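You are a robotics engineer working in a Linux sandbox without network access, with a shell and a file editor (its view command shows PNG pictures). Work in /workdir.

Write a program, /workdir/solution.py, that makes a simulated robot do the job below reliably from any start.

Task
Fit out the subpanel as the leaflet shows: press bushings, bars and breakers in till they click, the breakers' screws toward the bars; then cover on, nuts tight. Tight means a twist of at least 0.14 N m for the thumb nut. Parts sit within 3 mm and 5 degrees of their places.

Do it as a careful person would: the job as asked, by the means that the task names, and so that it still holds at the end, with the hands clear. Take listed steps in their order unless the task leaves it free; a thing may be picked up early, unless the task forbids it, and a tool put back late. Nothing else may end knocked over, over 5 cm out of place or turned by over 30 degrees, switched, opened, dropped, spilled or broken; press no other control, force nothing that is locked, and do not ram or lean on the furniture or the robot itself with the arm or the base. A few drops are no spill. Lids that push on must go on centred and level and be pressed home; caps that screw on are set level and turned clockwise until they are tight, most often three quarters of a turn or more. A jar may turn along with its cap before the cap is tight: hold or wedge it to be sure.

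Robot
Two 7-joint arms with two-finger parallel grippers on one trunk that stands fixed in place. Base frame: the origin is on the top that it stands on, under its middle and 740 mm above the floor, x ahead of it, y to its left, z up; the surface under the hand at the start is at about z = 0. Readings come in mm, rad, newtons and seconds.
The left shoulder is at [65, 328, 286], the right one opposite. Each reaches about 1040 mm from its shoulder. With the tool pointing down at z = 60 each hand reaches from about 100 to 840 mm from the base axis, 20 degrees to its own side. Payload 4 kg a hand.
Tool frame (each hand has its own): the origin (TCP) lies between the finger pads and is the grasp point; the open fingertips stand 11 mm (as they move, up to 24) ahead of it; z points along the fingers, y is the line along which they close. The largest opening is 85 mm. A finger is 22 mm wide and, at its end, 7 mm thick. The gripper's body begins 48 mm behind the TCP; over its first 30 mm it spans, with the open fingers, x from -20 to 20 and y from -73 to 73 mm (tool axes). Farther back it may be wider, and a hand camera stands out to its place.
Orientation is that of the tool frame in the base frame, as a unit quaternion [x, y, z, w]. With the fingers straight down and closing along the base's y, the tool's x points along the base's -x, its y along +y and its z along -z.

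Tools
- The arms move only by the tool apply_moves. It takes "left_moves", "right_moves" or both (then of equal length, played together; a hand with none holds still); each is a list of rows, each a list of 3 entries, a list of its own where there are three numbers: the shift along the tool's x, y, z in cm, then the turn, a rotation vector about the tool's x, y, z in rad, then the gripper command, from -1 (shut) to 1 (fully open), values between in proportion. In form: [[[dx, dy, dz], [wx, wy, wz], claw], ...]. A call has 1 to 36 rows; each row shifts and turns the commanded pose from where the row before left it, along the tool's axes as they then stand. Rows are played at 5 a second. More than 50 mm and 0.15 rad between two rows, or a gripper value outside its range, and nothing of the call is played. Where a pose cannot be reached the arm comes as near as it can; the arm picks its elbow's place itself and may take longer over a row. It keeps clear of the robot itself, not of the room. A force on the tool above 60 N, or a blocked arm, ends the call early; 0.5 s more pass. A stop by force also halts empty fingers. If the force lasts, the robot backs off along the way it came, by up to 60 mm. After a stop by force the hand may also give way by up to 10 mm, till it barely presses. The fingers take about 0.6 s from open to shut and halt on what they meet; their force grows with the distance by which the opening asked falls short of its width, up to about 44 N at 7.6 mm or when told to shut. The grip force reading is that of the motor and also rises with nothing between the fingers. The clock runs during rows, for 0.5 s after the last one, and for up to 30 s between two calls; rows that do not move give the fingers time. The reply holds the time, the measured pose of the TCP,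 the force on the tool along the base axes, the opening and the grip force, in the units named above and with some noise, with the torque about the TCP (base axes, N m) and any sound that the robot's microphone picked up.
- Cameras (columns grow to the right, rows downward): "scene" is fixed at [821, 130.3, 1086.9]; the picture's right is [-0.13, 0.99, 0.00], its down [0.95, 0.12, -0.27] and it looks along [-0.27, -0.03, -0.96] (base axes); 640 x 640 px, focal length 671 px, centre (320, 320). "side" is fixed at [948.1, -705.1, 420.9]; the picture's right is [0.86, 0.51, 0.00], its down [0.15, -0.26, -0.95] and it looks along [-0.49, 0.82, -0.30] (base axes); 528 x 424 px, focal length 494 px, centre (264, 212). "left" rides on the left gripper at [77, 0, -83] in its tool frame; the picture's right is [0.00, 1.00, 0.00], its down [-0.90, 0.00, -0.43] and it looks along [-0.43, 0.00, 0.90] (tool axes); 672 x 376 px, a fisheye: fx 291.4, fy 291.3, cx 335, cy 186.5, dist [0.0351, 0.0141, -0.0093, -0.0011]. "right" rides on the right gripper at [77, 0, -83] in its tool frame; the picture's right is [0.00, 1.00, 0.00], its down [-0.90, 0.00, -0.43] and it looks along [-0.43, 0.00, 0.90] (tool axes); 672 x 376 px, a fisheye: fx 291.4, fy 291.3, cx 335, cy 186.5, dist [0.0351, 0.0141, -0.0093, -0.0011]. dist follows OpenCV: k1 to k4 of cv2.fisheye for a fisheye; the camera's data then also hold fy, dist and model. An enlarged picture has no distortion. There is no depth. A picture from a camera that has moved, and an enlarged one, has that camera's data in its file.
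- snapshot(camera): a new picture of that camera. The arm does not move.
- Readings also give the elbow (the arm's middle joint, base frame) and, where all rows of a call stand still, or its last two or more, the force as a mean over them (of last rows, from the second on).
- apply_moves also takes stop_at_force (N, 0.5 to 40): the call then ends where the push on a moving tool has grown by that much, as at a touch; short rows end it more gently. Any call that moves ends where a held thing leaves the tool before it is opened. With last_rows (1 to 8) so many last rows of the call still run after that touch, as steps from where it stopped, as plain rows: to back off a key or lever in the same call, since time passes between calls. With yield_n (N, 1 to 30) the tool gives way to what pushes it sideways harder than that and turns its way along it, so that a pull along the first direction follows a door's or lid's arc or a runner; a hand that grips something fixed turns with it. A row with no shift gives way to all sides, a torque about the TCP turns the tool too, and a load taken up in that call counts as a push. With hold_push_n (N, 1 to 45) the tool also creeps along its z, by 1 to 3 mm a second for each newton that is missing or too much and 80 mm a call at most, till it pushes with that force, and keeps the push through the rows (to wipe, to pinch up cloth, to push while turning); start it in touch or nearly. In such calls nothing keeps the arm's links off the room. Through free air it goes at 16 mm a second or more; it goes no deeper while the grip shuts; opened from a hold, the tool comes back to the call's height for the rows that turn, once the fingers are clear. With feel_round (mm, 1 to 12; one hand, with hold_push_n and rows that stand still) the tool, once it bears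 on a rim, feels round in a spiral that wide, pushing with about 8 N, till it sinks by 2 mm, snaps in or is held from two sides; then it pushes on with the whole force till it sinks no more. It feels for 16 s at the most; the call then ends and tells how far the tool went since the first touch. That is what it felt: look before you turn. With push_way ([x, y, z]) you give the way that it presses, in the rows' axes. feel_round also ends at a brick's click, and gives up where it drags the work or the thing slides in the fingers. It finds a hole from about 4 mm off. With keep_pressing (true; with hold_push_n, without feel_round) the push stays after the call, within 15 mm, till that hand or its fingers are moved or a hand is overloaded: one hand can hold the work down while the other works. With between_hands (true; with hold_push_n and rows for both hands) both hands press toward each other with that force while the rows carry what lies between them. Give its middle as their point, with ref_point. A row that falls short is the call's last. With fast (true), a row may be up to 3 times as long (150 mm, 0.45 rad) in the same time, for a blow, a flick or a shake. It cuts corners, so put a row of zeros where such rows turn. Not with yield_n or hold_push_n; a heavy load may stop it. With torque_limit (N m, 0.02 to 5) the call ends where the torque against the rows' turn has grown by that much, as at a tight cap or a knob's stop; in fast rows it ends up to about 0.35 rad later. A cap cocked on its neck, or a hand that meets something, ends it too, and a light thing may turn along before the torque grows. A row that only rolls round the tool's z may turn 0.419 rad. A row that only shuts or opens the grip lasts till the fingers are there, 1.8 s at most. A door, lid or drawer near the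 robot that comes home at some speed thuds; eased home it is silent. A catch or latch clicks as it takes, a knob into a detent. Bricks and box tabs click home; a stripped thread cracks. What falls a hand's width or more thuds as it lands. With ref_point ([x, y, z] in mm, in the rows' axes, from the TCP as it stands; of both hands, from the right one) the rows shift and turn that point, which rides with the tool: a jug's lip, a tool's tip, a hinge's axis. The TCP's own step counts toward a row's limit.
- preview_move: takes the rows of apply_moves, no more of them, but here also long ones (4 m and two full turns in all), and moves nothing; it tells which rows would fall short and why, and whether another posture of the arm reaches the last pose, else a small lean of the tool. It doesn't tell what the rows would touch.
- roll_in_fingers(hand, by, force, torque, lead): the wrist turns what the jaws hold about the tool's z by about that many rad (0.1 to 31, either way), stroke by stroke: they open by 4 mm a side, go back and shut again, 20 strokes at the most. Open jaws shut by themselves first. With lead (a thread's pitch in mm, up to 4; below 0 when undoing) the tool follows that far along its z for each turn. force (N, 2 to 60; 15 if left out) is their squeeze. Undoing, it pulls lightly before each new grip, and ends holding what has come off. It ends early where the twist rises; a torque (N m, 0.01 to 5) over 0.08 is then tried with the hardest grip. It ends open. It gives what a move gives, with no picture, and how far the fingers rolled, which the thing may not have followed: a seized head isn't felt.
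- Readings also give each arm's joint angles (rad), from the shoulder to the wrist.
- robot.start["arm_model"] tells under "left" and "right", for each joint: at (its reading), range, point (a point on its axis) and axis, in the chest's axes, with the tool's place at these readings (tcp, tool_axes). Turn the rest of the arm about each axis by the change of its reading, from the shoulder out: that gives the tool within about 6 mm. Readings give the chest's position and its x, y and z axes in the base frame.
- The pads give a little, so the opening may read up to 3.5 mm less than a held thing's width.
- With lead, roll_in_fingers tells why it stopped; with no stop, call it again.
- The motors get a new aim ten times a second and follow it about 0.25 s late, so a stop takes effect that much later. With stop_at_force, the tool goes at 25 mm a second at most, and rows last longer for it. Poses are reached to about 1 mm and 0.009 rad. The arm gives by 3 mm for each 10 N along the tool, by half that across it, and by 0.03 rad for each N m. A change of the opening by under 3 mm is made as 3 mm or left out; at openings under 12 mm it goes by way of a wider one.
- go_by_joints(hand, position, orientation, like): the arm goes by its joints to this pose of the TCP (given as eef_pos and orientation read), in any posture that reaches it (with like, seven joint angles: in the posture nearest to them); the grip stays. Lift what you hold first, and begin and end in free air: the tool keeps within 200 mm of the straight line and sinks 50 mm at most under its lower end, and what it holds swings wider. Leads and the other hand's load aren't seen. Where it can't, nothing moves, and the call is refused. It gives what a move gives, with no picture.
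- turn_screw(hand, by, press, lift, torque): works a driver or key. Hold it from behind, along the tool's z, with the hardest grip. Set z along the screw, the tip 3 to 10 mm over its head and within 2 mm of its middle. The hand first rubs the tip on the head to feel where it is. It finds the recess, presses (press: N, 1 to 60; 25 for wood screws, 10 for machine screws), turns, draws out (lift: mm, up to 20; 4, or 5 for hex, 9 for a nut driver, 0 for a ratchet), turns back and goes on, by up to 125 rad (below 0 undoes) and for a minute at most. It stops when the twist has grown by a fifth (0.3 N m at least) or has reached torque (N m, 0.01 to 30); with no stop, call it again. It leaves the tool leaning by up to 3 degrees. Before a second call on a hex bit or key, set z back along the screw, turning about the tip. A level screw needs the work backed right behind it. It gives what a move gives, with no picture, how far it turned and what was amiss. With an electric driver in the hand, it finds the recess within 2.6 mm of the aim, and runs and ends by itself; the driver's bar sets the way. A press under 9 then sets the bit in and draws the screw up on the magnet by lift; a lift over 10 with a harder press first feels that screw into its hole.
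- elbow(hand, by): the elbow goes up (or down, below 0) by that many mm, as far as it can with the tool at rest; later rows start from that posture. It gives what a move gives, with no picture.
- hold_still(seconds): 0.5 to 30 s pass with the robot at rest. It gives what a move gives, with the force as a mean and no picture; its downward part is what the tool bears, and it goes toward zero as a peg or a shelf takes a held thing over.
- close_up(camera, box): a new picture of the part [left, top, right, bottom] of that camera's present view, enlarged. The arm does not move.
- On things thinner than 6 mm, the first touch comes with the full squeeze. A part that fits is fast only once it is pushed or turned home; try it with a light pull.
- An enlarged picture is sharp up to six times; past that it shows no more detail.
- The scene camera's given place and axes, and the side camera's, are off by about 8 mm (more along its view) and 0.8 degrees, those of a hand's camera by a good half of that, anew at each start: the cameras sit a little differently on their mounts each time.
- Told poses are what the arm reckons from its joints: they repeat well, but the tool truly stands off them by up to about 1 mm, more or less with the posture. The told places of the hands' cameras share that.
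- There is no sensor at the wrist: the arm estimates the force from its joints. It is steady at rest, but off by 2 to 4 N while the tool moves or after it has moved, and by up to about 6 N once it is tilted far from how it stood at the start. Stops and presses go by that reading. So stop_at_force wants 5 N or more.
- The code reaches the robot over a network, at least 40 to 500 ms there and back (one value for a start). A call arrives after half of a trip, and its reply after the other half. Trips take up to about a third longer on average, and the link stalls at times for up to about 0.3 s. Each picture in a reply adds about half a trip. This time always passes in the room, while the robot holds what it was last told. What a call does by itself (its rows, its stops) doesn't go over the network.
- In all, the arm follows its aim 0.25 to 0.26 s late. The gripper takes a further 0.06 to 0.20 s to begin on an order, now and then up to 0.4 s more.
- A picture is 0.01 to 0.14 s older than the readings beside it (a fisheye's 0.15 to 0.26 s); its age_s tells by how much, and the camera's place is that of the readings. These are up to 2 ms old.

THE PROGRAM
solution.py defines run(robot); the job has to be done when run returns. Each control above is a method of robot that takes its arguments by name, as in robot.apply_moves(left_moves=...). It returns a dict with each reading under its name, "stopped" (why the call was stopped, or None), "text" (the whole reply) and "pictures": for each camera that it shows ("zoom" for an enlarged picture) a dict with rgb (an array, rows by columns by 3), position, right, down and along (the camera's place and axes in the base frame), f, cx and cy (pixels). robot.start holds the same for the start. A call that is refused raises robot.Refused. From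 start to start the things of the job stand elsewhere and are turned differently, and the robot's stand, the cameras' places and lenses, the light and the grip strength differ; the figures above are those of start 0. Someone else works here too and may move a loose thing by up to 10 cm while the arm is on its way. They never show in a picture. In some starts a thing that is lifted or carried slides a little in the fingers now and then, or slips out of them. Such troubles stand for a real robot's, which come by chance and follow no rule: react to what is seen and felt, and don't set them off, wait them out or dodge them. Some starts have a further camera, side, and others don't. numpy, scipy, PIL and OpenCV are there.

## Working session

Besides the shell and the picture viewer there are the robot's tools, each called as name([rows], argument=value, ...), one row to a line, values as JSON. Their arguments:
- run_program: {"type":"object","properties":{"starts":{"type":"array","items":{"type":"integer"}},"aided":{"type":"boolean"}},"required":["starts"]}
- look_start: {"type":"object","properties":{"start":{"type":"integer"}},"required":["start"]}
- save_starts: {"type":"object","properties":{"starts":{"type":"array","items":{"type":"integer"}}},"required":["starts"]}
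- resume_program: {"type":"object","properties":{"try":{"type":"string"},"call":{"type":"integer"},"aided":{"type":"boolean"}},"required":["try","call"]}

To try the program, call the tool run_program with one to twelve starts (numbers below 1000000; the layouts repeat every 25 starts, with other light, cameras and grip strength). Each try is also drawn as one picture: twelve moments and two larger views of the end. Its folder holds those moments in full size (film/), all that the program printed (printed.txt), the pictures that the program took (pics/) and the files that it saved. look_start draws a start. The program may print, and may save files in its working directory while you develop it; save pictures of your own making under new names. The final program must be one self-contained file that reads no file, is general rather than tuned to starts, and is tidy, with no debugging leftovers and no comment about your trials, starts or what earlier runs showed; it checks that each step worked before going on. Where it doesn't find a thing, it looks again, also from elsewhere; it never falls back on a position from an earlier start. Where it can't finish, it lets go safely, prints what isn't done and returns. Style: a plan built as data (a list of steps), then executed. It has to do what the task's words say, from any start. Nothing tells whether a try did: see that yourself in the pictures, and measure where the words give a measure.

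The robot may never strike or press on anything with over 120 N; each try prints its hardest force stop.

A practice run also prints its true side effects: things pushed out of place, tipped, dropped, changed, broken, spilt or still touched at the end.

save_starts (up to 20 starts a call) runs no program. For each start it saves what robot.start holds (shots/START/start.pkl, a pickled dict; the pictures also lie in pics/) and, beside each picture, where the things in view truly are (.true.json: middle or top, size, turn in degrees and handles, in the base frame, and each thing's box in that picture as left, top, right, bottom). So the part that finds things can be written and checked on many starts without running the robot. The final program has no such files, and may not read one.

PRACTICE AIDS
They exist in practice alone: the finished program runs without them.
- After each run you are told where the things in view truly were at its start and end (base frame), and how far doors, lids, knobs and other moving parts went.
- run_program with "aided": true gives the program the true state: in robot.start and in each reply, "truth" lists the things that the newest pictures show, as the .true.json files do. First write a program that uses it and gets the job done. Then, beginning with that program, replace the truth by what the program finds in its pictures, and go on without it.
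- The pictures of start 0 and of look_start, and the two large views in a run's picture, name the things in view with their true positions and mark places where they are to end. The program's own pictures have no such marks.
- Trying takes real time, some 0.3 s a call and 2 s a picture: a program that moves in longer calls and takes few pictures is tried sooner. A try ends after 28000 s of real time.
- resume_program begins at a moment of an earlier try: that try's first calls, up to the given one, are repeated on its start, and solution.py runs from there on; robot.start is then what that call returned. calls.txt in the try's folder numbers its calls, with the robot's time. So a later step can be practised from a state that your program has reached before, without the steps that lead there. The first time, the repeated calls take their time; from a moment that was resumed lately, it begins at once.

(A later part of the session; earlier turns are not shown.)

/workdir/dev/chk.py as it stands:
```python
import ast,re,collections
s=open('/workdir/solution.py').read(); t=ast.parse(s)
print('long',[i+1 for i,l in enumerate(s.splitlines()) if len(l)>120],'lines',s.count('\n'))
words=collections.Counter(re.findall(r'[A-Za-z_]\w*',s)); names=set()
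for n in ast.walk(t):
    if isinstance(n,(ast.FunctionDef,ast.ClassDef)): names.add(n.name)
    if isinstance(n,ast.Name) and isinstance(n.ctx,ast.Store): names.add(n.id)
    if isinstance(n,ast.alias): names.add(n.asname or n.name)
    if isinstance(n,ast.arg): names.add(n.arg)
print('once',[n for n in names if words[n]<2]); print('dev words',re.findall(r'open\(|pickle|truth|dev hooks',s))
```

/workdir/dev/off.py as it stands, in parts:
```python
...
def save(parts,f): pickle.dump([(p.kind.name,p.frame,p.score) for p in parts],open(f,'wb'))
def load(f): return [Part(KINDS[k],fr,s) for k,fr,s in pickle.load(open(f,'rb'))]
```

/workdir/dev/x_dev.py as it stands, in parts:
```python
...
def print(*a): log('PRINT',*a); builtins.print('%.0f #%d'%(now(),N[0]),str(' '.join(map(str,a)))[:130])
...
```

run_program(starts=[301,302,304,305,307,312,313,315,316,317,321,324], aided=false)

```text
start 301: the program ran to its end; ended at 1864 s after 732 calls; force stops 0; side effects: none; picture: runs/031_start301/film.png
truly, at the start (base frame, mm): subpanel cover middle [606.0, -175.0, 36.0], turned -135.0 degrees; cable bushing middle [656.0, 23.0, 22.0], turned -87.0 degrees; cable bushing middle [703.0, -33.0, 22.0], turned 50.0 degrees; cable bushing middle [472.0, 123.0, 22.0], turned -147.0 degrees; neutral terminal bar middle [392.0, 258.0, 25.0], turned 135.0 degrees; ground terminal bar middle [251.0, 375.0, 7.0], turned 24.0 degrees; double breaker middle [166.0, 173.0, 47.0], turned 135.0 degrees; grey single breaker middle [223.0, 117.0, 47.0], turned 135.0 degrees; black single breaker middle [272.0, 244.0, 47.0], turned 135.0 degrees; black single breaker middle [262.0, 78.0, 47.0], turned 135.0 degrees; white single breaker middle [350.0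, 166.0, 47.0], turned 135.0 degrees; grey single breaker middle [207.0, 310.0, 23.0], turned 135.0 degrees; black single breaker middle [311.0, 205.0, 47.0], turned 135.0 degrees; thumb nut middle [518.0, 149.0, 20.0], turned 131.0 degrees; thumb nut middle [448.0, 203.0, 20.0], turned 135.0 degrees; subpanel box middle [414.0, -11.0, 49.0], turned 135.0 degrees
truly, at the end (base frame, mm): subpanel cover middle [413.0, -10.0, 80.0], turned -45.0 degrees; cable bushing middle [376.0, -69.0, 24.0], turned -99.0 degrees; cable bushing middle [334.0, -27.0, 24.0], turned -175.0 degrees; cable bushing middle [419.0, -111.0, 24.0], turned -159.0 degrees; neutral terminal bar middle [484.0, 17.0, 32.0], turned 135.0 degrees; ground terminal bar middle [413.0, 88.0, 32.0], turned 135.0 degrees; double breaker middle [467.0, -64.0, 59.0], turned 135.0 degrees; grey single breaker middle [440.0, -37.0, 59.0], turned 135.0 degrees; black single breaker middle [351.0, 53.0, 59.0], turned 135.0 degrees; black single breaker middle [423.0, -19.0, 59.0], turned 135.0 degrees; white single breaker middle [387.0, 17.0, 59.0], turned 135.0 degrees; grey single breaker middle [369.0, 35.0, 59.0], turned 135.0 degrees; black single breaker middle [405.0, -1.0, 59.0], turned 135.0 degrees; thumb nut middle [548.0, -29.0, 77.0], turned 121.0 degrees; thumb nut middle [279.0, 8.0, 77.0], turned 128.0 degrees
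neutral bar: stopped in row 4 (left hand): the held thing left the tool; the commanded pose is now the measured one
neutral bar: stopped in row 4 (left hand): the held thing left the tool; the commanded pose is now the measured one
60 A breaker in slot 1: stopped in row 7 (right hand): the held thing left the tool; the commanded pose is now the measured one
The subpanel is fitted out.

start 302: the program ran to its end; ended at 1610 s after 771 calls; force stops 0; side effects: none; picture: runs/031_start302/film.png
truly, at the start (base frame, mm): subpanel cover middle [285.0, -146.0, 36.0], turned 135.0 degrees; cable bushing middle [499.0, -174.0, 22.0], turned -77.0 degrees; cable bushing middle [656.0, -1.0, 22.0], turned -36.0 degrees; cable bushing middle [410.0, -244.0, 22.0], turned -30.0 degrees; neutral terminal bar middle [743.0, 60.0, 21.0], turned -178.0 degrees; ground terminal bar middle [804.0, 169.0, 21.0], turned -161.0 degrees; double breaker middle [633.0, 294.0, 47.0], turned 45.0 degrees; grey single breaker middle [555.0, 350.0, 21.0], turned 135.0 degrees; black single breaker middle [760.0, 275.0, 21.0], turned 45.0 degrees; black single breaker middle [537.0, 198.0, 47.0], turned 45.0 degrees; white single breaker middle [599.0, 119.0, 26.0], turned 50.0 degrees; grey single breaker middle [685.0, 338.0, 21.0], turned 45.0 degrees; black single breaker middle [697.0, 193.0, 26.0], turned -111.0 degrees; thumb nut middle [549.0, -45.0, 20.0], turned -62.0 degrees; thumb nut middle [598.0, -18.0, 20.0], turned -19.0 degrees; subpanel box middle [449.0, 46.0, 49.0], turned 45.0 degrees
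truly, at the end (base frame, mm): subpanel cover middle [449.0, 46.0, 80.0], turned 45.0 degrees; cable bushing middle [348.0, 41.0, 24.0], turned -66.0 degrees; cable bushing middle [432.0, 127.0, 24.0], turned -23.0 degrees; cable bushing middle [390.0, 84.0, 24.0], turned -24.0 degrees; neutral terminal bar middle [477.0, -23.0, 32.0], turned 45.0 degrees; ground terminal bar middle [547.0, 48.0, 32.0], turned 45.0 degrees; double breaker middle [395.0, -7.0, 59.0], turned 45.0 degrees; grey single breaker middle [494.0, 92.0, 59.0], turned 45.0 degrees; black single breaker middle [512.0, 110.0, 59.0], turned 45.0 degrees; black single breaker middle [440.0, 38.0, 59.0], turned 45.0 degrees; white single breaker middle [476.0, 74.0, 59.0], turned 45.0 degrees; grey single breaker middle [422.0, 20.0, 59.0], turned 45.0 degrees; black single breaker middle [458.0, 56.0, 59.0], turned 45.0 degrees; thumb nut middle [431.0, -88.0, 77.0], turned -83.0 degrees; thumb nut middle [467.0, 181.0, 77.0], turned -32.0 degrees
60 A breaker in slot 1: the left hand shut to 0.0 mm, not on the 60 A breaker
The subpanel is fitted out.

start 304: the program ran to its end; ended at 1411 s after 661 calls; force stops 0; side effects: none; picture: runs/031_start304/film.png
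truly, at the start (base frame, mm): subpanel cover middle [455.0, -202.0, 36.0], turned 180.0 degrees; cable bushing middle [573.0, -39.0, 22.0], turned -95.0 degrees; cable bushing middle [597.0, 120.0, 22.0], turned -180.0 degrees; cable bushing middle [618.0, 32.0, 22.0], turned 64.0 degrees; neutral terminal bar middle [630.0, 336.0, 21.0], turned 169.0 degrees; ground terminal bar middle [665.0, 421.0, 7.0], turned 180.0 degrees; double breaker middle [390.0, 355.0, 47.0], turned 90.0 degrees; grey single breaker middle [419.0, 226.0, 26.0], turned 74.0 degrees; black single breaker middle [427.0, 439.0, 19.0], turned 75.0 degrees; black single breaker middle [292.0, 322.0, 21.0], turned 180.0 degrees; white single breaker middle [515.0, 220.0, 47.0], turned 90.0 degrees; grey single breaker middle [501.0, 432.0, 21.0], turned 90.0 degrees; black single breaker middle [512.0, 321.0, 26.0], turned -74.0 degrees; thumb nut middle [628.0, -30.0, 20.0], turned 2.0 degrees; thumb nut middle [610.0, 177.0, 20.0], turned 90.0 degrees; leaflet middle [177.0, 24.0, 133.0], turned 92.0 degrees
truly, at the end (base frame, mm): subpanel cover middle [436.0, 50.0, 80.0], turned -90.0 degrees; cable bushing middle [367.0, 95.0, 24.0], turned -85.0 degrees; cable bushing middle [367.0, -25.0, 24.0], turned 114.0 degrees; cable bushing middle [367.0, 35.0, 24.0], turned -11.0 degrees; neutral terminal bar middle [504.0, 20.0, 32.0], turned 90.0 degrees; ground terminal bar middle [504.0, 120.0, 32.0], turned 90.0 degrees; double breaker middle [435.0, -26.0, 59.0], turned 90.0 degrees; grey single breaker middle [435.0, 113.0, 59.0], turned 90.0 degrees; black single breaker middle [435.0, 63.0, 59.0], turned 90.0 degrees; black single breaker middle [435.0, 139.0, 59.0], turned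 90.0 degrees; white single breaker middle [435.0, 88.0, 59.0], turned 90.0 degrees; grey single breaker middle [435.0, 12.0, 59.0], turned 90.0 degrees; black single breaker middle [435.0, 37.0, 59.0], turned 90.0 degrees; thumb nut middle [517.0, -58.0, 77.0], turned -9.0 degrees; thumb nut middle [353.0, 158.0, 77.0], turned 78.0 degrees; scrap tray middle [300.0, 495.0, 13.0], turned 90.0 degrees
neutral bar: the left hand did not get to the neutral bar: stopped in row 7 (left hand): the force on the tool changed by as much as was asked; the commanded pose now lies on the row's line, as far along as the tool got
The subpanel is fitted out.

start 305: the program ran to its end; ended at 1949 s after 804 calls; force stops 0; side effects: none; picture: runs/031_start305/film.png
truly, at the start (base frame, mm): subpanel cover middle [250.0, -182.0, 36.0], turned 135.0 degrees; cable bushing middle [587.0, -3.0, 22.0], turned 5.0 degrees; cable bushing middle [537.0, -149.0, 22.0], turned -65.0 degrees; cable bushing middle [529.0, -74.0, 22.0], turned -90.0 degrees; neutral terminal bar middle [743.0, 108.0, 21.0], turned -134.0 degrees; ground terminal bar middle [841.0, 112.0, 11.0], turned -89.0 degrees; double breaker middle [584.0, 265.0, 39.0], turned -39.0 degrees; grey single breaker middle [508.0, 232.0, 26.0], turned -166.0 degrees; black single breaker middle [753.0, 241.0, 12.0], turned 59.0 degrees; black single breaker middle [502.0, 163.0, 47.0], turned 45.0 degrees; white single breaker middle [649.0, 68.0, 26.0], turned 36.0 degrees; grey single breaker middle [695.0, 211.0, 26.0], turned -116.0 degrees; black single breaker middle [566.0, 168.0, 26.0], turned -70.0 degrees; thumb nut middle [475.0, -127.0, 20.0], turned 53.0 degrees; thumb nut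 middle [646.0, -19.0, 20.0], turned 102.0 degrees; leaflet middle [292.0, 243.0, 133.0], turned 45.0 degrees
truly, at the end (base frame, mm): subpanel cover middle [414.0, 11.0, 80.0], turned 45.0 degrees; cable bushing middle [398.0, 92.0, 24.0], turned 2.0 degrees; cable bushing middle [355.0, 49.0, 24.0], turned -49.0 degrees; cable bushing middle [313.0, 7.0, 24.0], turned 113.0 degrees; neutral terminal bar middle [441.0, -58.0, 32.0], turned 45.0 degrees; ground terminal bar middle [512.0, 12.0, 32.0], turned 45.0 degrees; double breaker middle [360.0, -42.0, 59.0], turned 45.0 degrees; grey single breaker middle [459.0, 56.0, 59.0], turned 45.0 degrees; black single breaker middle [477.0, 74.0, 59.0], turned 45.0 degrees; black single breaker middle [405.0, 3.0, 59.0], turned 45.0 degrees; white single breaker middle [441.0, 39.0, 59.0], turned 45.0 degrees; grey single breaker middle [387.0, -15.0, 59.0], turned 45.0 degrees; black single breaker middle [423.0, 21.0, 59.0], turned 45.0 degrees; thumb nut middle [433.0, 146.0, 77.0], turned 31.0 degrees; thumb nut middle [395.0, -123.0, 77.0], turned 83.0 degrees
ground bar: the left hand shut to 0.0 mm, not on the ground bar
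ground bar: stopped in row 4 (left hand): the held thing left the tool; the commanded pose is now the measured one
60 A breaker in slot 1: the 60 A breaker stands badly in its place
30 A breaker in slot 6: stopped in row 4 (left hand): the held thing left the tool; the commanded pose is now the measured one
The subpanel is fitted out.

start 307: the program ran to its end; ended at 1510 s after 710 calls; force stops 0; side effects: none; picture: runs/031_start307/film.png
truly, at the start (base frame, mm): subpanel cover middle [455.0, -202.0, 36.0], turned -180.0 degrees; cable bushing middle [614.0, -35.0, 22.0], turned -91.0 degrees; cable bushing middle [626.0, -151.0, 22.0], turned 177.0 degrees; cable bushing middle [632.0, 99.0, 22.0], turned 41.0 degrees; neutral terminal bar middle [610.0, 255.0, 25.0], turned 90.0 degrees; ground terminal bar middle [664.0, 254.0, 17.0], turned 156.0 degrees; double breaker middle [390.0, 355.0, 47.0], turned 90.0 degrees; grey single breaker middle [325.0, 293.0, 26.0], turned 177.0 degrees; black single breaker middle [515.0, 330.0, 47.0], turned 90.0 degrees; black single breaker middle [390.0, 220.0, 47.0], turned 90.0 degrees; white single breaker middle [515.0, 220.0, 47.0], turned 90.0 degrees; grey single breaker middle [414.0, 454.0, 18.0], turned 86.0 degrees; black single breaker middle [515.0, 275.0, 47.0], turned 90.0 degrees; thumb nut middle [579.0, 133.0, 20.0], turned 180.0 degrees; thumb nut middle [610.0, 177.0, 20.0], turned 90.0 degrees; subpanel box middle [435.0, 50.0, 49.0], turned 90.0 degrees
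truly, at the end (base frame, mm): subpanel cover middle [436.0, 52.0, 80.0], turned 90.0 degrees; cable bushing middle [367.0, 96.0, 24.0], turned -24.0 degrees; cable bushing middle [367.0, 36.0, 24.0], turned -114.0 degrees; cable bushing middle [368.0, -24.0, 24.0], turned -21.0 degrees; neutral terminal bar middle [504.0, 21.0, 32.0], turned 90.0 degrees; ground terminal bar middle [504.0, 121.0, 32.0], turned 90.0 degrees; double breaker middle [436.0, -25.0, 59.0], turned 90.0 degrees; grey single breaker middle [435.0, 13.0, 59.0], turned 90.0 degrees; black single breaker middle [435.0, 38.0, 59.0], turned 90.0 degrees; black single breaker middle [435.0, 140.0, 59.0], turned 90.0 degrees; white single breaker middle [435.0, 89.0, 59.0], turned 90.0 degrees; grey single breaker middle [435.0, 114.0, 59.0], turned 90.0 degrees; black single breaker middle [435.0, 64.0, 59.0], turned 90.0 degrees; thumb nut middle [518.0, -57.0, 77.0], turned 173.0 degrees; thumb nut middle [353.0, 158.0, 77.0], turned 64.0 degrees; scrap tray middle [300.0, 495.0, 13.0], turned 90.0 degrees
getting ready: the left camera's pictures of the panel disagree
getting ready: the left camera's pictures of the panel disagree
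bushing 1: stopped in row 8 (left hand): the held thing left the tool; the commanded pose is now the measured one
bushing 3: the right hand shut to 0.0 mm, not on the bushing
30 A breaker in slot 6: stopped in row 4 (left hand): the held thing left the tool; the commanded pose is now the measured one
The subpanel is fitted out.

start 312: the program ran to its end; ended at 1489 s after 658 calls; force stops 0; side effects: none; picture: runs/031_start312/film.png
truly, at the start (base frame, mm): subpanel cover middle [606.0, -175.0, 36.0], turned -135.0 degrees; cable bushing middle [636.0, 28.0, 22.0], turned 108.0 degrees; cable bushing middle [566.0, 85.0, 22.0], turned 135.0 degrees; cable bushing middle [523.0, 127.0, 22.0], turned 135.0 degrees; neutral terminal bar middle [368.0, 278.0, 21.0], turned 61.0 degrees; ground terminal bar middle [277.0, 303.0, 21.0], turned 51.0 degrees; double breaker middle [149.0, 149.0, 39.0], turned -7.0 degrees; grey single breaker middle [223.0, 117.0, 47.0], turned 135.0 degrees; black single breaker middle [156.0, 279.0, 21.0], turned 135.0 degrees; black single breaker middle [239.0, 64.0, 26.0], turned -17.0 degrees; white single breaker middle [350.0, 153.0, 26.0], turned 142.0 degrees; grey single breaker middle [214.0, 330.0, 22.0], turned 135.0 degrees; black single breaker middle [219.0, 243.0, 26.0], turned -52.0 degrees; thumb nut middle [515.0, 77.0, 20.0], turned 101.0 degrees; thumb nut middle [424.0, 199.0, 20.0], turned -88.0 degrees; subpanel box middle [414.0, -11.0, 49.0], turned 135.0 degrees
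truly, at the end (base frame, mm): subpanel cover middle [413.0, -11.0, 80.0], turned -45.0 degrees; cable bushing middle [334.0, -27.0, 24.0], turned 93.0 degrees; cable bushing middle [376.0, -69.0, 24.0], turned 114.0 degrees; cable bushing middle [419.0, -112.0, 24.0], turned 156.0 degrees; neutral terminal bar middle [484.0, 17.0, 32.0], turned -45.0 degrees; ground terminal bar middle [413.0, 87.0, 32.0], turned 134.0 degrees; double breaker middle [468.0, -65.0, 59.0], turned 135.0 degrees; grey single breaker middle [441.0, -38.0, 59.0], turned 135.0 degrees; black single breaker middle [351.0, 52.0, 59.0], turned 135.0 degrees; black single breaker middle [405.0, -2.0, 59.0], turned 135.0 degrees; white single breaker middle [387.0, 16.0, 59.0], turned 135.0 degrees; grey single breaker middle [369.0, 34.0, 59.0], turned 135.0 degrees; black single breaker middle [423.0, -20.0, 59.0], turned 135.0 degrees; thumb nut middle [548.0, -29.0, 77.0], turned 79.0 degrees; thumb nut middle [279.0, 8.0, 77.0], turned -114.0 degrees
The subpanel is fitted out.

start 313: the program ran to its end; ended at 2137 s after 843 calls; force stops 0; side effects: none; picture: runs/031_start313/film.png
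truly, at the start (base frame, mm): subpanel cover middle [250.0, -182.0, 36.0], turned 135.0 degrees; cable bushing middle [437.0, -240.0, 22.0], turned -22.0 degrees; cable bushing middle [528.0, -121.0, 22.0], turned -98.0 degrees; cable bushing middle [563.0, -54.0, 22.0], turned -21.0 degrees; neutral terminal bar middle [666.0, 23.0, 21.0], turned -62.0 degrees; ground terminal bar middle [782.0, 58.0, 17.0], turned -156.0 degrees; double breaker middle [597.0, 258.0, 47.0], turned 45.0 degrees; grey single breaker middle [541.0, 202.0, 47.0], turned 45.0 degrees; black single breaker middle [659.0, 196.0, 26.0], turned -4.0 degrees; black single breaker middle [523.0, 157.0, 26.0], turned -154.0 degrees; white single breaker middle [590.0, 74.0, 47.0], turned 45.0 degrees; grey single breaker middle [686.0, 289.0, 20.0], turned 24.0 degrees; black single breaker middle [629.0, 113.0, 47.0], turned 45.0 degrees; thumb nut middle [467.0, -187.0, 20.0], turned 81.0 degrees; thumb nut middle [627.0, -23.0, 20.0], turned 45.0 degrees; subpanel box middle [414.0, 11.0, 49.0], turned 45.0 degrees
truly, at the end (base frame, mm): subpanel cover middle [413.0, 10.0, 80.0], turned 45.0 degrees; cable bushing middle [398.0, 91.0, 24.0], turned -22.0 degrees; cable bushing middle [355.0, 48.0, 24.0], turned -80.0 degrees; cable bushing middle [313.0, 6.0, 24.0], turned -159.0 degrees; neutral terminal bar middle [441.0, -60.0, 32.0], turned -136.0 degrees; ground terminal bar middle [512.0, 11.0, 32.0], turned 45.0 degrees; double breaker middle [360.0, -43.0, 59.0], turned 45.0 degrees; grey single breaker middle [387.0, -16.0, 59.0], turned 45.0 degrees; black single breaker middle [477.0, 73.0, 59.0], turned 45.0 degrees; black single breaker middle [423.0, 19.0, 59.0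], turned 45.0 degrees; white single breaker middle [441.0, 37.0, 59.0], turned 45.0 degrees; grey single breaker middle [459.0, 55.0, 59.0], turned 45.0 degrees; black single breaker middle [405.0, 2.0, 59.0], turned 45.0 degrees; thumb nut middle [394.0, -124.0, 77.0], turned 18.0 degrees; thumb nut middle [433.0, 145.0, 77.0], turned 32.0 degrees
bushing 2: the left hand shut to 0.0 mm, not on the bushing
thumb nut 1: stopped in row 8 (right hand): the held thing left the tool; the commanded pose is now the measured one
thumb nut 1: the left hand shut to 0.0 mm, not on the nut
thumb nut 2: the nut is upside down
thumb nut 2: stopped (right hand): the held thing left the tool; the commanded pose is now the measured one
thumb nut 2: the right hand shut to 0.0 mm, not on the nut
The subpanel is fitted out.

start 315: the program ran to its end; ended at 1529 s after 642 calls; force stops 0; side effects: none; picture: runs/031_start315/film.png
truly, at the start (base frame, mm): subpanel cover middle [250.0, -182.0, 36.0], turned 135.0 degrees; cable bushing middle [449.0, -190.0, 22.0], turned 167.0 degrees; cable bushing middle [508.0, -100.0, 22.0], turned 104.0 degrees; cable bushing middle [398.0, -278.0, 22.0], turned 40.0 degrees; neutral terminal bar middle [715.0, 64.0, 21.0], turned 112.0 degrees; ground terminal bar middle [616.0, -140.0, 11.0], turned -169.0 degrees; double breaker middle [597.0, 258.0, 47.0], turned 45.0 degrees; grey single breaker middle [496.0, 300.0, 21.0], turned 135.0 degrees; black single breaker middle [649.0, 183.0, 26.0], turned -22.0 degrees; black single breaker middle [533.0, 202.0, 26.0], turned 136.0 degrees; white single breaker middle [590.0, 74.0, 47.0], turned 45.0 degrees; grey single breaker middle [710.0, 294.0, 12.0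], turned 112.0 degrees; black single breaker middle [629.0, 113.0, 47.0], turned 45.0 degrees; thumb nut middle [461.0, -140.0, 20.0], turned 143.0 degrees; thumb nut middle [538.0, -54.0, 20.0], turned 35.0 degrees; subpanel box middle [414.0, 11.0, 49.0], turned 45.0 degrees
truly, at the end (base frame, mm): subpanel cover middle [413.0, 10.0, 80.0], turned 45.0 degrees; cable bushing middle [355.0, 48.0, 24.0], turned 178.0 degrees; cable bushing middle [312.0, 6.0, 24.0], turned 66.0 degrees; cable bushing middle [397.0, 90.0, 24.0], turned 55.0 degrees; neutral terminal bar middle [441.0, -60.0, 32.0], turned 45.0 degrees; ground terminal bar middle [512.0, 11.0, 32.0], turned -135.0 degrees; double breaker middle [359.0, -44.0, 59.0], turned 45.0 degrees; grey single breaker middle [386.0, -17.0, 59.0], turned 45.0 degrees; black single breaker middle [476.0, 73.0, 59.0], turned 45.0 degrees; black single breaker middle [422.0, 19.0, 59.0], turned 45.0 degrees; white single breaker middle [440.0, 37.0, 59.0], turned 45.0 degrees; grey single breaker middle [458.0, 55.0, 59.0], turned 45.0 degrees; black single breaker middle [404.0, 1.0, 59.0], turned 45.0 degrees; thumb nut middle [432.0, 145.0, 77.0], turned 123.0 degrees; thumb nut middle [394.0, -124.0, 77.0], turned 24.0 degrees
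bushing 2: the right hand shut to 0.0 mm, not on the bushing
The subpanel is fitted out.

start 316: the program ran to its end; ended at 1593 s after 731 calls; force stops 0; side effects: none; picture: runs/031_start316/film.png
truly, at the start (base frame, mm): subpanel cover middle [250.0, -182.0, 36.0], turned 135.0 degrees; cable bushing middle [459.0, -156.0, 22.0], turned 177.0 degrees; cable bushing middle [523.0, -144.0, 22.0], turned 81.0 degrees; cable bushing middle [458.0, -225.0, 22.0], turned 150.0 degrees; neutral terminal bar middle [676.0, 65.0, 21.0], turned -133.0 degrees; ground terminal bar middle [791.0, 199.0, 7.0], turned -37.0 degrees; double breaker middle [597.0, 258.0, 47.0], turned 45.0 degrees; grey single breaker middle [516.0, 313.0, 22.0], turned 135.0 degrees; black single breaker middle [632.0, 164.0, 26.0], turned -38.0 degrees; black single breaker middle [534.0, 152.0, 26.0], turned 177.0 degrees; white single breaker middle [590.0, 74.0, 47.0], turned 45.0 degrees; grey single breaker middle [707.0, 191.0, 47.0], turned 45.0 degrees; black single breaker middle [703.0, 295.0, 12.0], turned 37.0 degrees; thumb nut middle [632.0, -44.0, 20.0], turned -114.0 degrees; thumb nut middle [712.0, 31.0, 20.0], turned 12.0 degrees; leaflet middle [240.0, 195.0, 133.0], turned 46.0 degrees
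truly, at the end (base frame, mm): subpanel cover middle [413.0, 11.0, 80.0], turned 45.0 degrees; cable bushing middle [312.0, 7.0, 24.0], turned -21.0 degrees; cable bushing middle [397.0, 91.0, 24.0], turned 95.0 degrees; cable bushing middle [355.0, 49.0, 24.0], turned 156.0 degrees; neutral terminal bar middle [440.0, -59.0, 32.0], turned 45.0 degrees; ground terminal bar middle [511.0, 11.0, 32.0], turned 45.0 degrees; double breaker middle [359.0, -43.0, 59.0], turned 45.0 degrees; grey single breaker middle [458.0, 55.0, 59.0], turned 45.0 degrees; black single breaker middle [422.0, 20.0, 59.0], turned 45.0 degrees; black single breaker middle [476.0, 73.0, 59.0], turned 44.0 degrees; white single breaker middle [440.0, 38.0, 59.0], turned 45.0 degrees; grey single breaker middle [386.0, -16.0, 59.0], turned 45.0 degrees; black single breaker middle [404.0, 2.0, 59.0], turned 45.0 degrees; thumb nut middle [432.0, 145.0, 77.0], turned -139.0 degrees; thumb nut middle [394.0, -123.0, 77.0], turned -2.0 degrees
15 A breaker in slot 5: stopped in row 4 (left hand): the held thing left the tool; the commanded pose is now the measured one
The subpanel is fitted out.

start 317: the program ran to its end; ended at 2771 s after 1231 calls; force stops 0; side effects: none; picture: runs/031_start317/film.png
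truly, at the start (base frame, mm): subpanel cover middle [250.0, -182.0, 36.0], turned 135.0 degrees; cable bushing middle [618.0, -20.0, 22.0], turned 85.0 degrees; cable bushing middle [540.0, -88.0, 22.0], turned -152.0 degrees; cable bushing middle [442.0, -223.0, 22.0], turned 152.0 degrees; neutral terminal bar middle [703.0, 116.0, 21.0], turned -40.0 degrees; ground terminal bar middle [777.0, 74.0, 21.0], turned 43.0 degrees; double breaker middle [597.0, 258.0, 47.0], turned 45.0 degrees; grey single breaker middle [521.0, 301.0, 23.0], turned 135.0 degrees; black single breaker middle [721.0, 192.0, 26.0], turned 39.0 degrees; black single breaker middle [514.0, 176.0, 26.0], turned -140.0 degrees; white single breaker middle [590.0, 74.0, 47.0], turned 45.0 degrees; grey single breaker middle [677.0, 281.0, 20.0], turned 45.0 degrees; black single breaker middle [629.0, 113.0, 47.0], turned 45.0 degrees; thumb nut middle [494.0, -157.0, 20.0], turned 137.0 degrees; thumb nut middle [449.0, -139.0, 20.0], turned 66.0 degrees; subpanel box middle [414.0, 11.0, 49.0], turned 45.0 degrees
truly, at the end (base frame, mm): subpanel cover middle [415.0, 11.0, 80.0], turned 45.0 degrees; cable bushing middle [399.0, 92.0, 24.0], turned 164.0 degrees; cable bushing middle [357.0, 49.0, 24.0], turned -137.0 degrees; cable bushing middle [314.0, 7.0, 24.0], turned -157.0 degrees; neutral terminal bar middle [443.0, -58.0, 32.0], turned 45.0 degrees; ground terminal bar middle [514.0, 12.0, 32.0], turned 45.0 degrees; double breaker middle [361.0, -42.0, 59.0], turned 45.0 degrees; grey single breaker middle [460.0, 57.0, 59.0], turned 45.0 degrees; black single breaker middle [478.0, 75.0, 59.0], turned 45.0 degrees; black single breaker middle [424.0, 21.0, 59.0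], turned 45.0 degrees; white single breaker middle [442.0, 39.0, 59.0], turned 45.0 degrees; grey single breaker middle [388.0, -15.0, 59.0], turned 45.0 degrees; black single breaker middle [406.0, 3.0, 59.0], turned 45.0 degrees; thumb nut middle [434.0, 146.0, 77.0], turned 120.0 degrees; thumb nut middle [397.0, -122.0, 77.0], turned 50.0 degrees
bushing 1: stopped in row 3 (left hand): the held thing left the tool; the commanded pose is now the measured one
bushing 1: the right hand shut to 0.0 mm, not on the bushing
bushing 3: the bushing did not click
bushing 3: the bushing did not click
bushing 3: the bushing did not click
bushing 3: the bushing did not click
bushing 3: the bushing did not click
bushing 3: the bushing has slipped in the right hand
bushing 3: the bushing did not click
bushing 3: the bushing did not click
The subpanel is fitted out.

start 321: the program ran to its end; ended at 1545 s after 708 calls; force stops 0; side effects: none; picture: runs/031_start321/film.png
truly, at the start (base frame, mm): subpanel cover middle [250.0, -182.0, 36.0], turned 135.0 degrees; cable bushing middle [466.0, -155.0, 22.0], turned -142.0 degrees; cable bushing middle [424.0, -239.0, 22.0], turned -12.0 degrees; cable bushing middle [609.0, -20.0, 22.0], turned 118.0 degrees; neutral terminal bar middle [572.0, 93.0, 21.0], turned -26.0 degrees; ground terminal bar middle [744.0, 17.0, 17.0], turned 71.0 degrees; double breaker middle [597.0, 258.0, 47.0], turned 45.0 degrees; grey single breaker middle [500.0, 304.0, 19.0], turned 135.0 degrees; black single breaker middle [647.0, 171.0, 26.0], turned 168.0 degrees; black single breaker middle [502.0, 163.0, 47.0], turned 45.0 degrees; white single breaker middle [762.0, 90.0, 26.0], turned 121.0 degrees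; grey single breaker middle [707.0, 191.0, 47.0], turned 45.0 degrees; black single breaker middle [694.0, 290.0, 20.0], turned 31.0 degrees; thumb nut middle [591.0, -82.0, 20.0], turned -143.0 degrees; thumb nut middle [523.0, -150.0, 20.0], turned -52.0 degrees; leaflet middle [242.0, 183.0, 133.0], turned 45.0 degrees
truly, at the end (base frame, mm): subpanel cover middle [414.0, 10.0, 80.0], turned 45.0 degrees; cable bushing middle [354.0, 48.0, 24.0], turned -125.0 degrees; cable bushing middle [397.0, 90.0, 24.0], turned 7.0 degrees; cable bushing middle [312.0, 6.0, 24.0], turned -38.0 degrees; neutral terminal bar middle [441.0, -60.0, 32.0], turned 45.0 degrees; ground terminal bar middle [511.0, 11.0, 32.0], turned -135.0 degrees; double breaker middle [359.0, -43.0, 59.0], turned 45.0 degrees; grey single breaker middle [458.0, 55.0, 59.0], turned 45.0 degrees; black single breaker middle [422.0, 19.0, 59.0], turned 45.0 degrees; black single breaker middle [404.0, 2.0, 59.0], turned 45.0 degrees; white single breaker middle [440.0, 37.0, 59.0], turned 45.0 degrees; grey single breaker middle [386.0, -16.0, 59.0], turned 45.0 degrees; black single breaker middle [476.0, 73.0, 59.0], turned 45.0 degrees; thumb nut middle [394.0, -124.0, 77.0], turned -160.0 degrees; thumb nut middle [432.0, 145.0, 77.0], turned -75.0 degrees
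ground bar: the right hand shut to 0.0 mm, not on the ground bar
The subpanel is fitted out.

start 324: the program ran to its end; ended at 1431 s after 646 calls; force stops 0; side effects: none; picture: runs/031_start324/film.png
truly, at the start (base frame, mm): subpanel cover middle [455.0, -302.0, 36.0], turned -180.0 degrees; cable bushing middle [628.0, -205.0, 22.0], turned 142.0 degrees; cable bushing middle [569.0, -83.0, 22.0], turned -128.0 degrees; cable bushing middle [610.0, -30.0, 22.0], turned 90.0 degrees; neutral terminal bar middle [632.0, 163.0, 21.0], turned 17.0 degrees; ground terminal bar middle [666.0, 241.0, 7.0], turned 90.0 degrees; double breaker middle [390.0, 255.0, 47.0], turned 90.0 degrees; grey single breaker middle [390.0, 175.0, 47.0], turned 90.0 degrees; black single breaker middle [426.0, 353.0, 18.0], turned 63.0 degrees; black single breaker middle [390.0, 120.0, 47.0], turned 90.0 degrees; white single breaker middle [515.0, 120.0, 47.0], turned 90.0 degrees; grey single breaker middle [535.0, 344.0, 12.0], turned 131.0 degrees; black single breaker middle [515.0, 175.0, 47.0], turned 90.0 degrees; thumb nut middle [576.0, 102.0, 20.0], turned -97.0 degrees; thumb nut middle [570.0, 219.0, 20.0], turned -166.0 degrees; leaflet middle [169.0, -52.0, 133.0], turned 93.0 degrees
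truly, at the end (base frame, mm): subpanel cover middle [435.0, -49.0, 80.0], turned 90.0 degrees; cable bushing middle [367.0, -5.0, 24.0], turned -157.0 degrees; cable bushing middle [367.0, -65.0, 24.0], turned -129.0 degrees; cable bushing middle [368.0, -125.0, 24.0], turned 24.0 degrees; neutral terminal bar middle [504.0, -80.0, 32.0], turned 90.0 degrees; ground terminal bar middle [504.0, 20.0, 32.0], turned -90.0 degrees; double breaker middle [436.0, -126.0, 59.0], turned 90.0 degrees; grey single breaker middle [435.0, -88.0, 59.0], turned 90.0 degrees; black single breaker middle [435.0, 39.0, 59.0], turned 90.0 degrees; black single breaker middle [435.0, -37.0, 59.0], turned 90.0 degrees; white single breaker middle [435.0, -12.0, 59.0], turned 90.0 degrees; grey single breaker middle [435.0, 14.0, 59.0], turned 90.0 degrees; black single breaker middle [435.0, -63.0, 59.0], turned 90.0 degrees; thumb nut middle [518.0, -158.0, 77.0], turned -103.0 degrees; thumb nut middle [353.0, 58.0, 77.0], turned 170.0 degrees
truly, parts that move: flat sample box inner wall turns from 90 (shut) to 0 (open) degrees: 0 at the start, 0 to 0 on the way, 0 at the end
neutral bar: the left hand shut to 0.0 mm, not on the neutral bar
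thumb nut 2: stopped in row 4 (left hand): the held thing left the tool; the commanded pose is now the measured one
The subpanel is fitted out.
```

```bash
cd /workdir; cmp solution.py dev/solution_031.py && cmp solution.py runs/031_start317/solution.py && echo "solution.py is the tried program"; python dev/chk.py; echo "slips per try:"; for r in runs/031_start*; do echo -n "${r#runs/031_start}:$(grep -c 'held thing left' $r/printed.txt)/$(grep -c 'shut to\|did not get to' $r/printed.txt) "; done; echo; grep -n '#' solution.py | cut -c1-130; ls runs/031_start317/film; ls runs/031_start317/pics | grep scene.png | tr '\n' ' '; grep snapshot runs/031_start317/calls.txt | head -20 | tr '\n' '|'
```

```text
solution.py is the tried program
long [] lines 2595
once ['run']
dev words []
slips per try:
301:3/0 302:0/1 304:0/1 305:2/1 307:2/1 312:0/0 313:2/3 315:0/1 316:1/0 317:1/1 321:0/1 324:1/1 
20:# ---------------------------------------------------------------- geometry
249:# ---------------------------------------------------------------- the things of the job
250:# Panel frame: x along the row of slots, y toward the cable holes, z up from the board it stands on.
546:# ---------------------------------------------------------------- fitting shapes to pictures
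830:# ---------------------------------------------------------------- the arms
1082:# ---------------------------------------------------------------- the cameras
1144:# ---------------------------------------------------------------- finding parts
1414:# ---------------------------------------------------------------- what is known of the bench
1545:    # ---- with the scene camera; the arms must be out of its way
1579:    # ---- where to look for a missing part
1627:    # ---- with a hand's camera
1707:# ---------------------------------------------------------------- choosing grips
1994:# ---------------------------------------------------------------- doing the job
2034:    # ---- getting about
2056:    # ---- getting ready
2102:    # ---- knowing where everything is
2161:    # ---- taking, passing on and letting go
2296:    # ---- bringing a part to its seat
2402:    # ---- making it fast
2488:    # ---- one step of the plan
2546:# ---------------------------------------------------------------- the plan
00_0s.png
01_81s.png
02_248s.png
03_576s.png
04_853s.png
05_1068s.png
06_1352s.png
07_1593s.png
08_1897s.png
09_2203s.png
10_2513s.png
11_2771s.png
000_scene.png 007_scene.png 046_scene.png 1002_scene.png 1047_scene.png 1078_scene.png 1129_scene.png 1169_scene.png 1198_scene.png 119_scene.png 1243_scene.png 143_scene.png 183_scene.png 222_scene.png 269_scene.png 308_scene.png 348_scene.png 376_scene.png 422_scene.png 447_scene.png 489_scene.png 511_scene.png 604_scene.png 654_scene.png 680_scene.png 725_scene.png 748_scene.png 799_scene.png 841_scene.png 885_scene.png 917_scene.png 964_scene.png 5 17.3 s snapshot|35 82.8 s snapshot|91 390.3 s snapshot|114 425.7 s snapshot|152 485.2 s snapshot|189 545.8 s snapshot|234 615.5 s snapshot|272 671.1 s snapshot|311 728.0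 s snapshot|338 783.9 s snapshot|383 853.3 s snapshot|407 901.4 s snapshot|448 964.4 s snapshot|470 1012.8 s snapshot|561 1143.3 s snapshot|610 1231.8 s snapshot|636 1283.2 s snapshot|680 1353.6 s snapshot|703 1401.2 s snapshot|753 1496.2 s snapshot|
```

View /workdir/runs/031_start317/film.png

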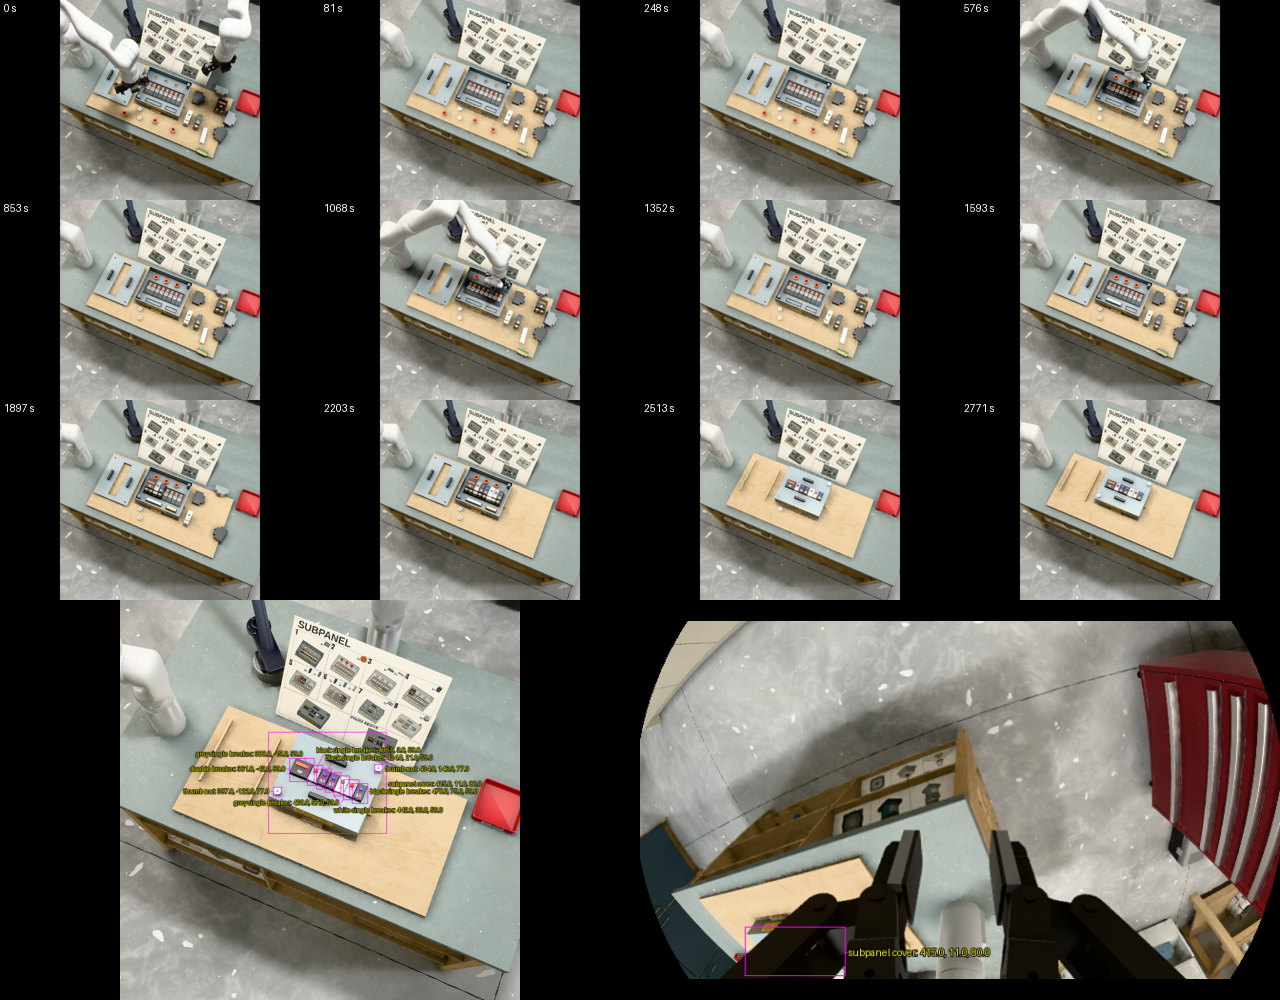

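View /workdir/runs/031_start313/film.png

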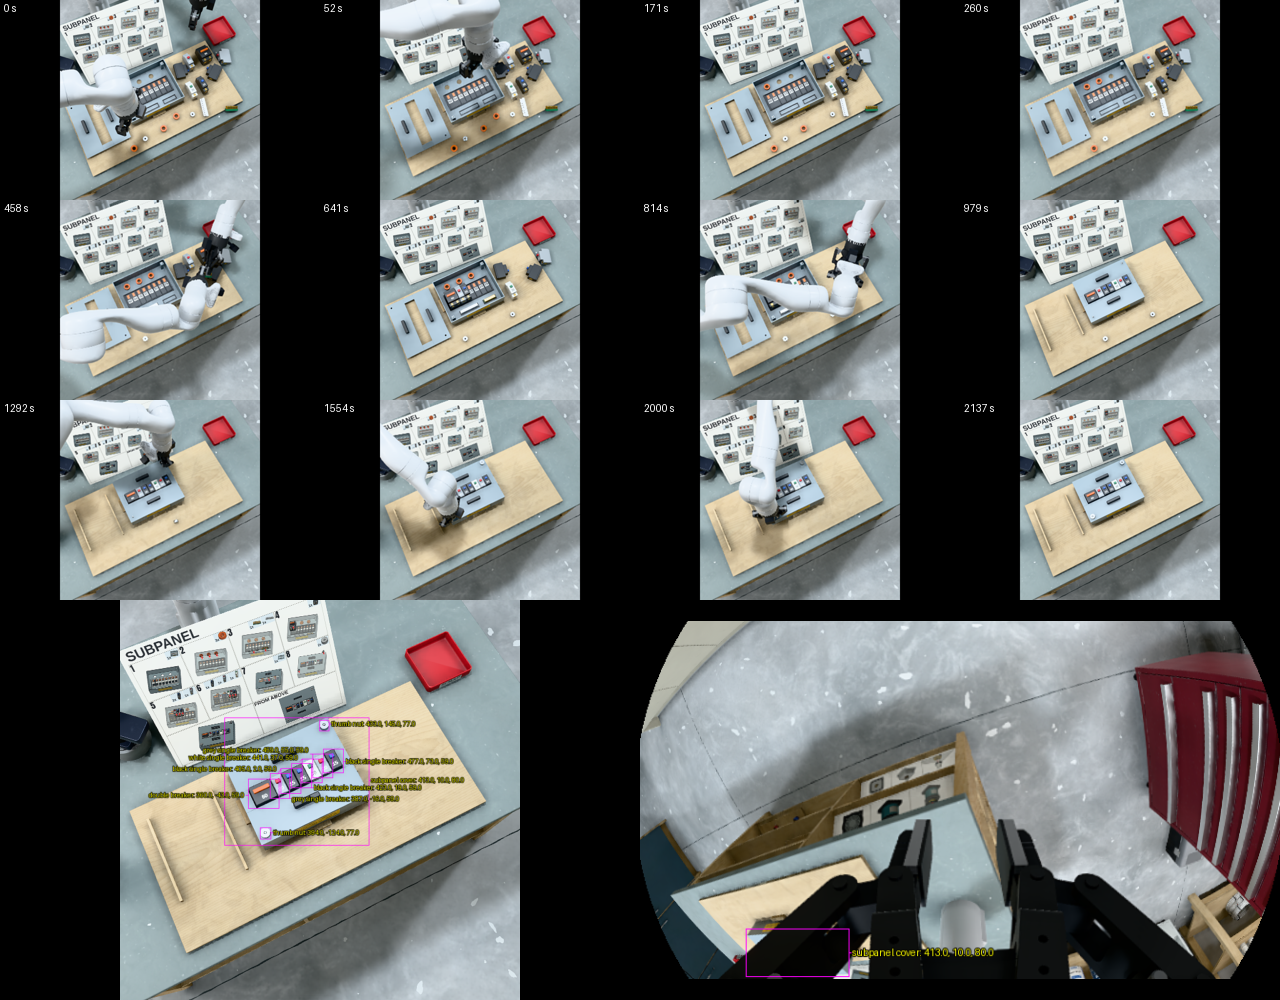

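```bash
cd /workdir/runs/031_start317/pics; python - <<'EOF'
from PIL import Image, ImageDraw
import numpy as np, glob, json
out=[]
for f in sorted(glob.glob('*_zoom.json'),key=lambda s:int(s.split('_')[0])):
    n=int(f.split('_')[0]); d=json.load(open(f))
    if 183<n<725 and d['position'][2]<600: out.append(n)
print(out)
ns=out[:8]+out[-8:]
c=Image.new('RGB',(1400,1400))
for k,n in enumerate(ns):
    i=Image.open(f'{n}_zoom.png').convert('RGB').resize((350,350)); ImageDraw.Draw(i).text((4,4),str(n),fill=(255,255,0)); c.paste(i,(k%4*350,k//4*350))
c.save('/workdir/dev/c.png')
EOF
```

```text
[192, 199, 200, 212, 229, 240, 241, 253, 278, 279, 292, 318, 319, 332, 358, 360, 383, 394, 395, 408, 431, 454, 461, 462, 473, 497, 518, 529, 530, 614, 618, 628, 629, 640, 663, 688, 697, 698, 709]
```

View /workdir/dev/c.png

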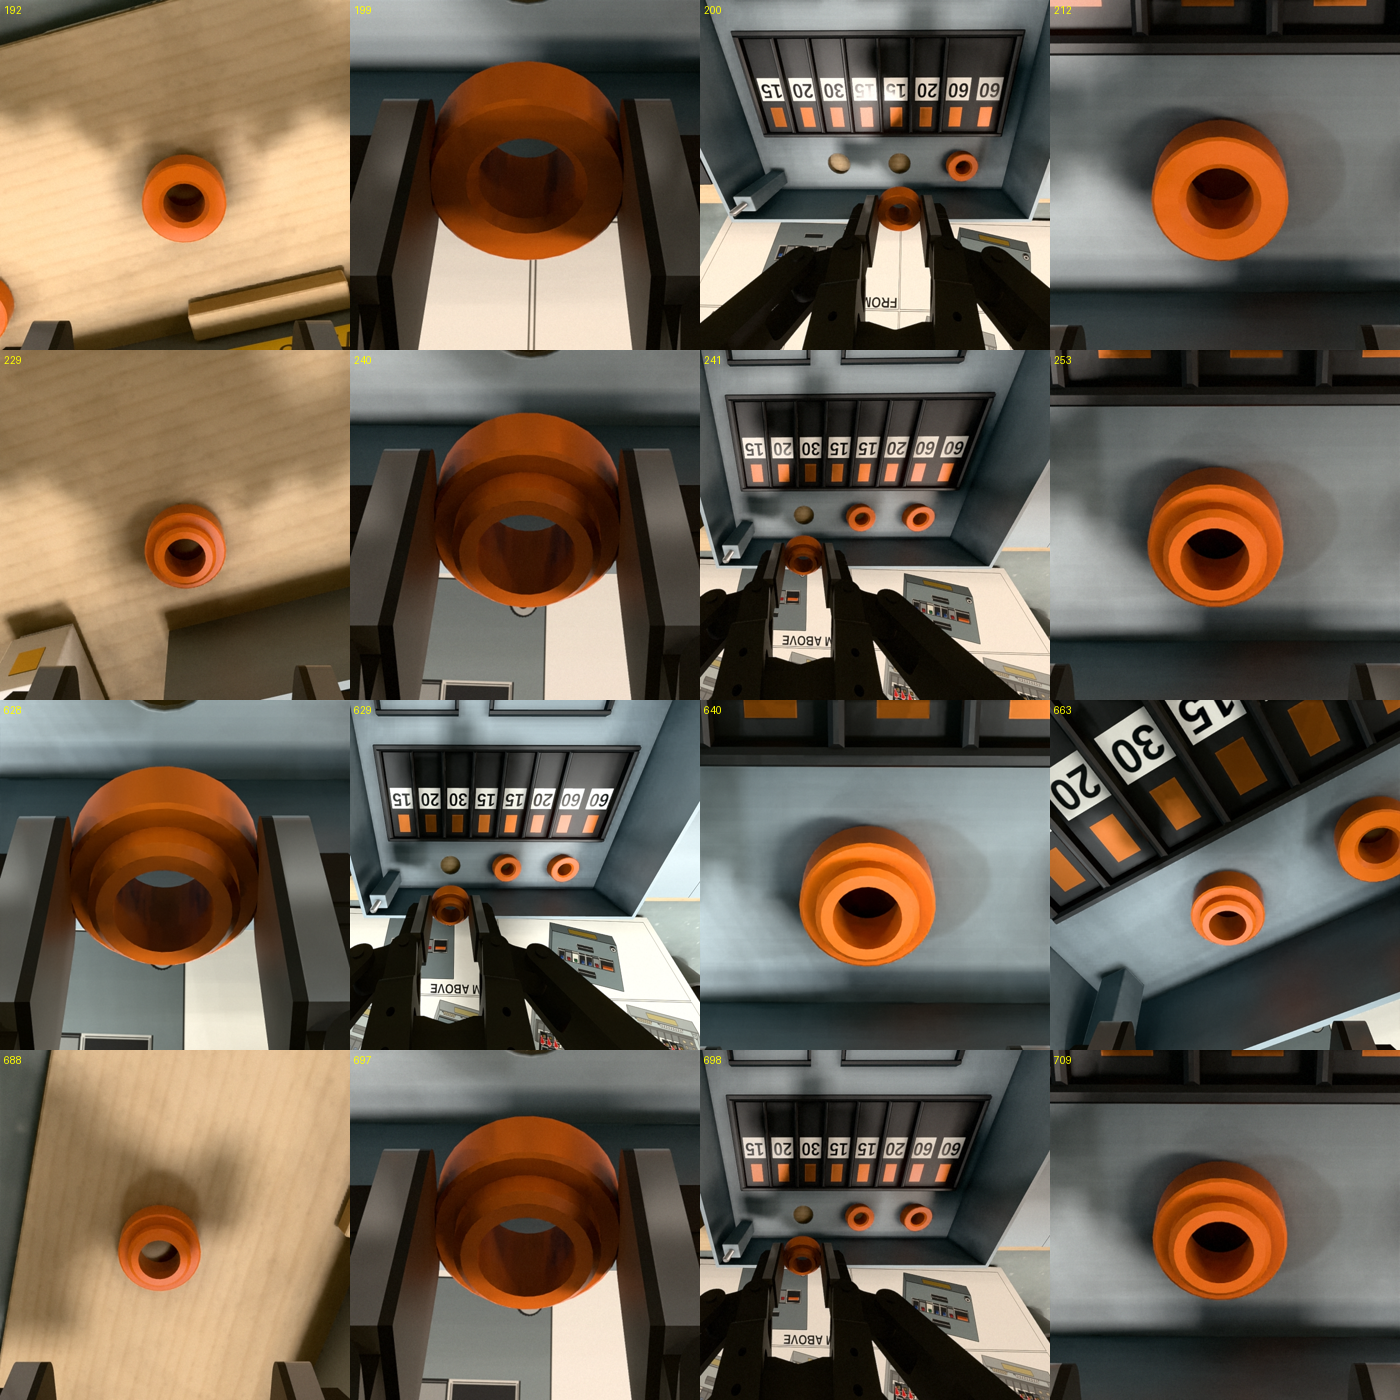

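```bash
cd /workdir/runs/031_start317/pics; python - <<'EOF'
from PIL import Image, ImageDraw
import numpy as np, glob, json
out=[]
for f in sorted(glob.glob('*_zoom.json'),key=lambda s:int(s.split('_')[0])):
    n=int(f.split('_')[0]); d=json.load(open(f))
    if 709<n<885 and d['position'][2]<600: out.append(n)
print(out)
c=Image.new('RGB',(1600,1200))
for k,n in enumerate(out[:12]):
    i=Image.open(f'{n}_zoom.png').convert('RGB').resize((400,400)); ImageDraw.Draw(i).text((4,4),str(n),fill=(255,255,0)); c.paste(i,(k%4*400,k//4*400))
c.save('/workdir/dev/c.png')
EOF
```

```text
[734, 756, 771, 784, 785, 807, 817, 828, 829, 848, 859, 869, 870]
```

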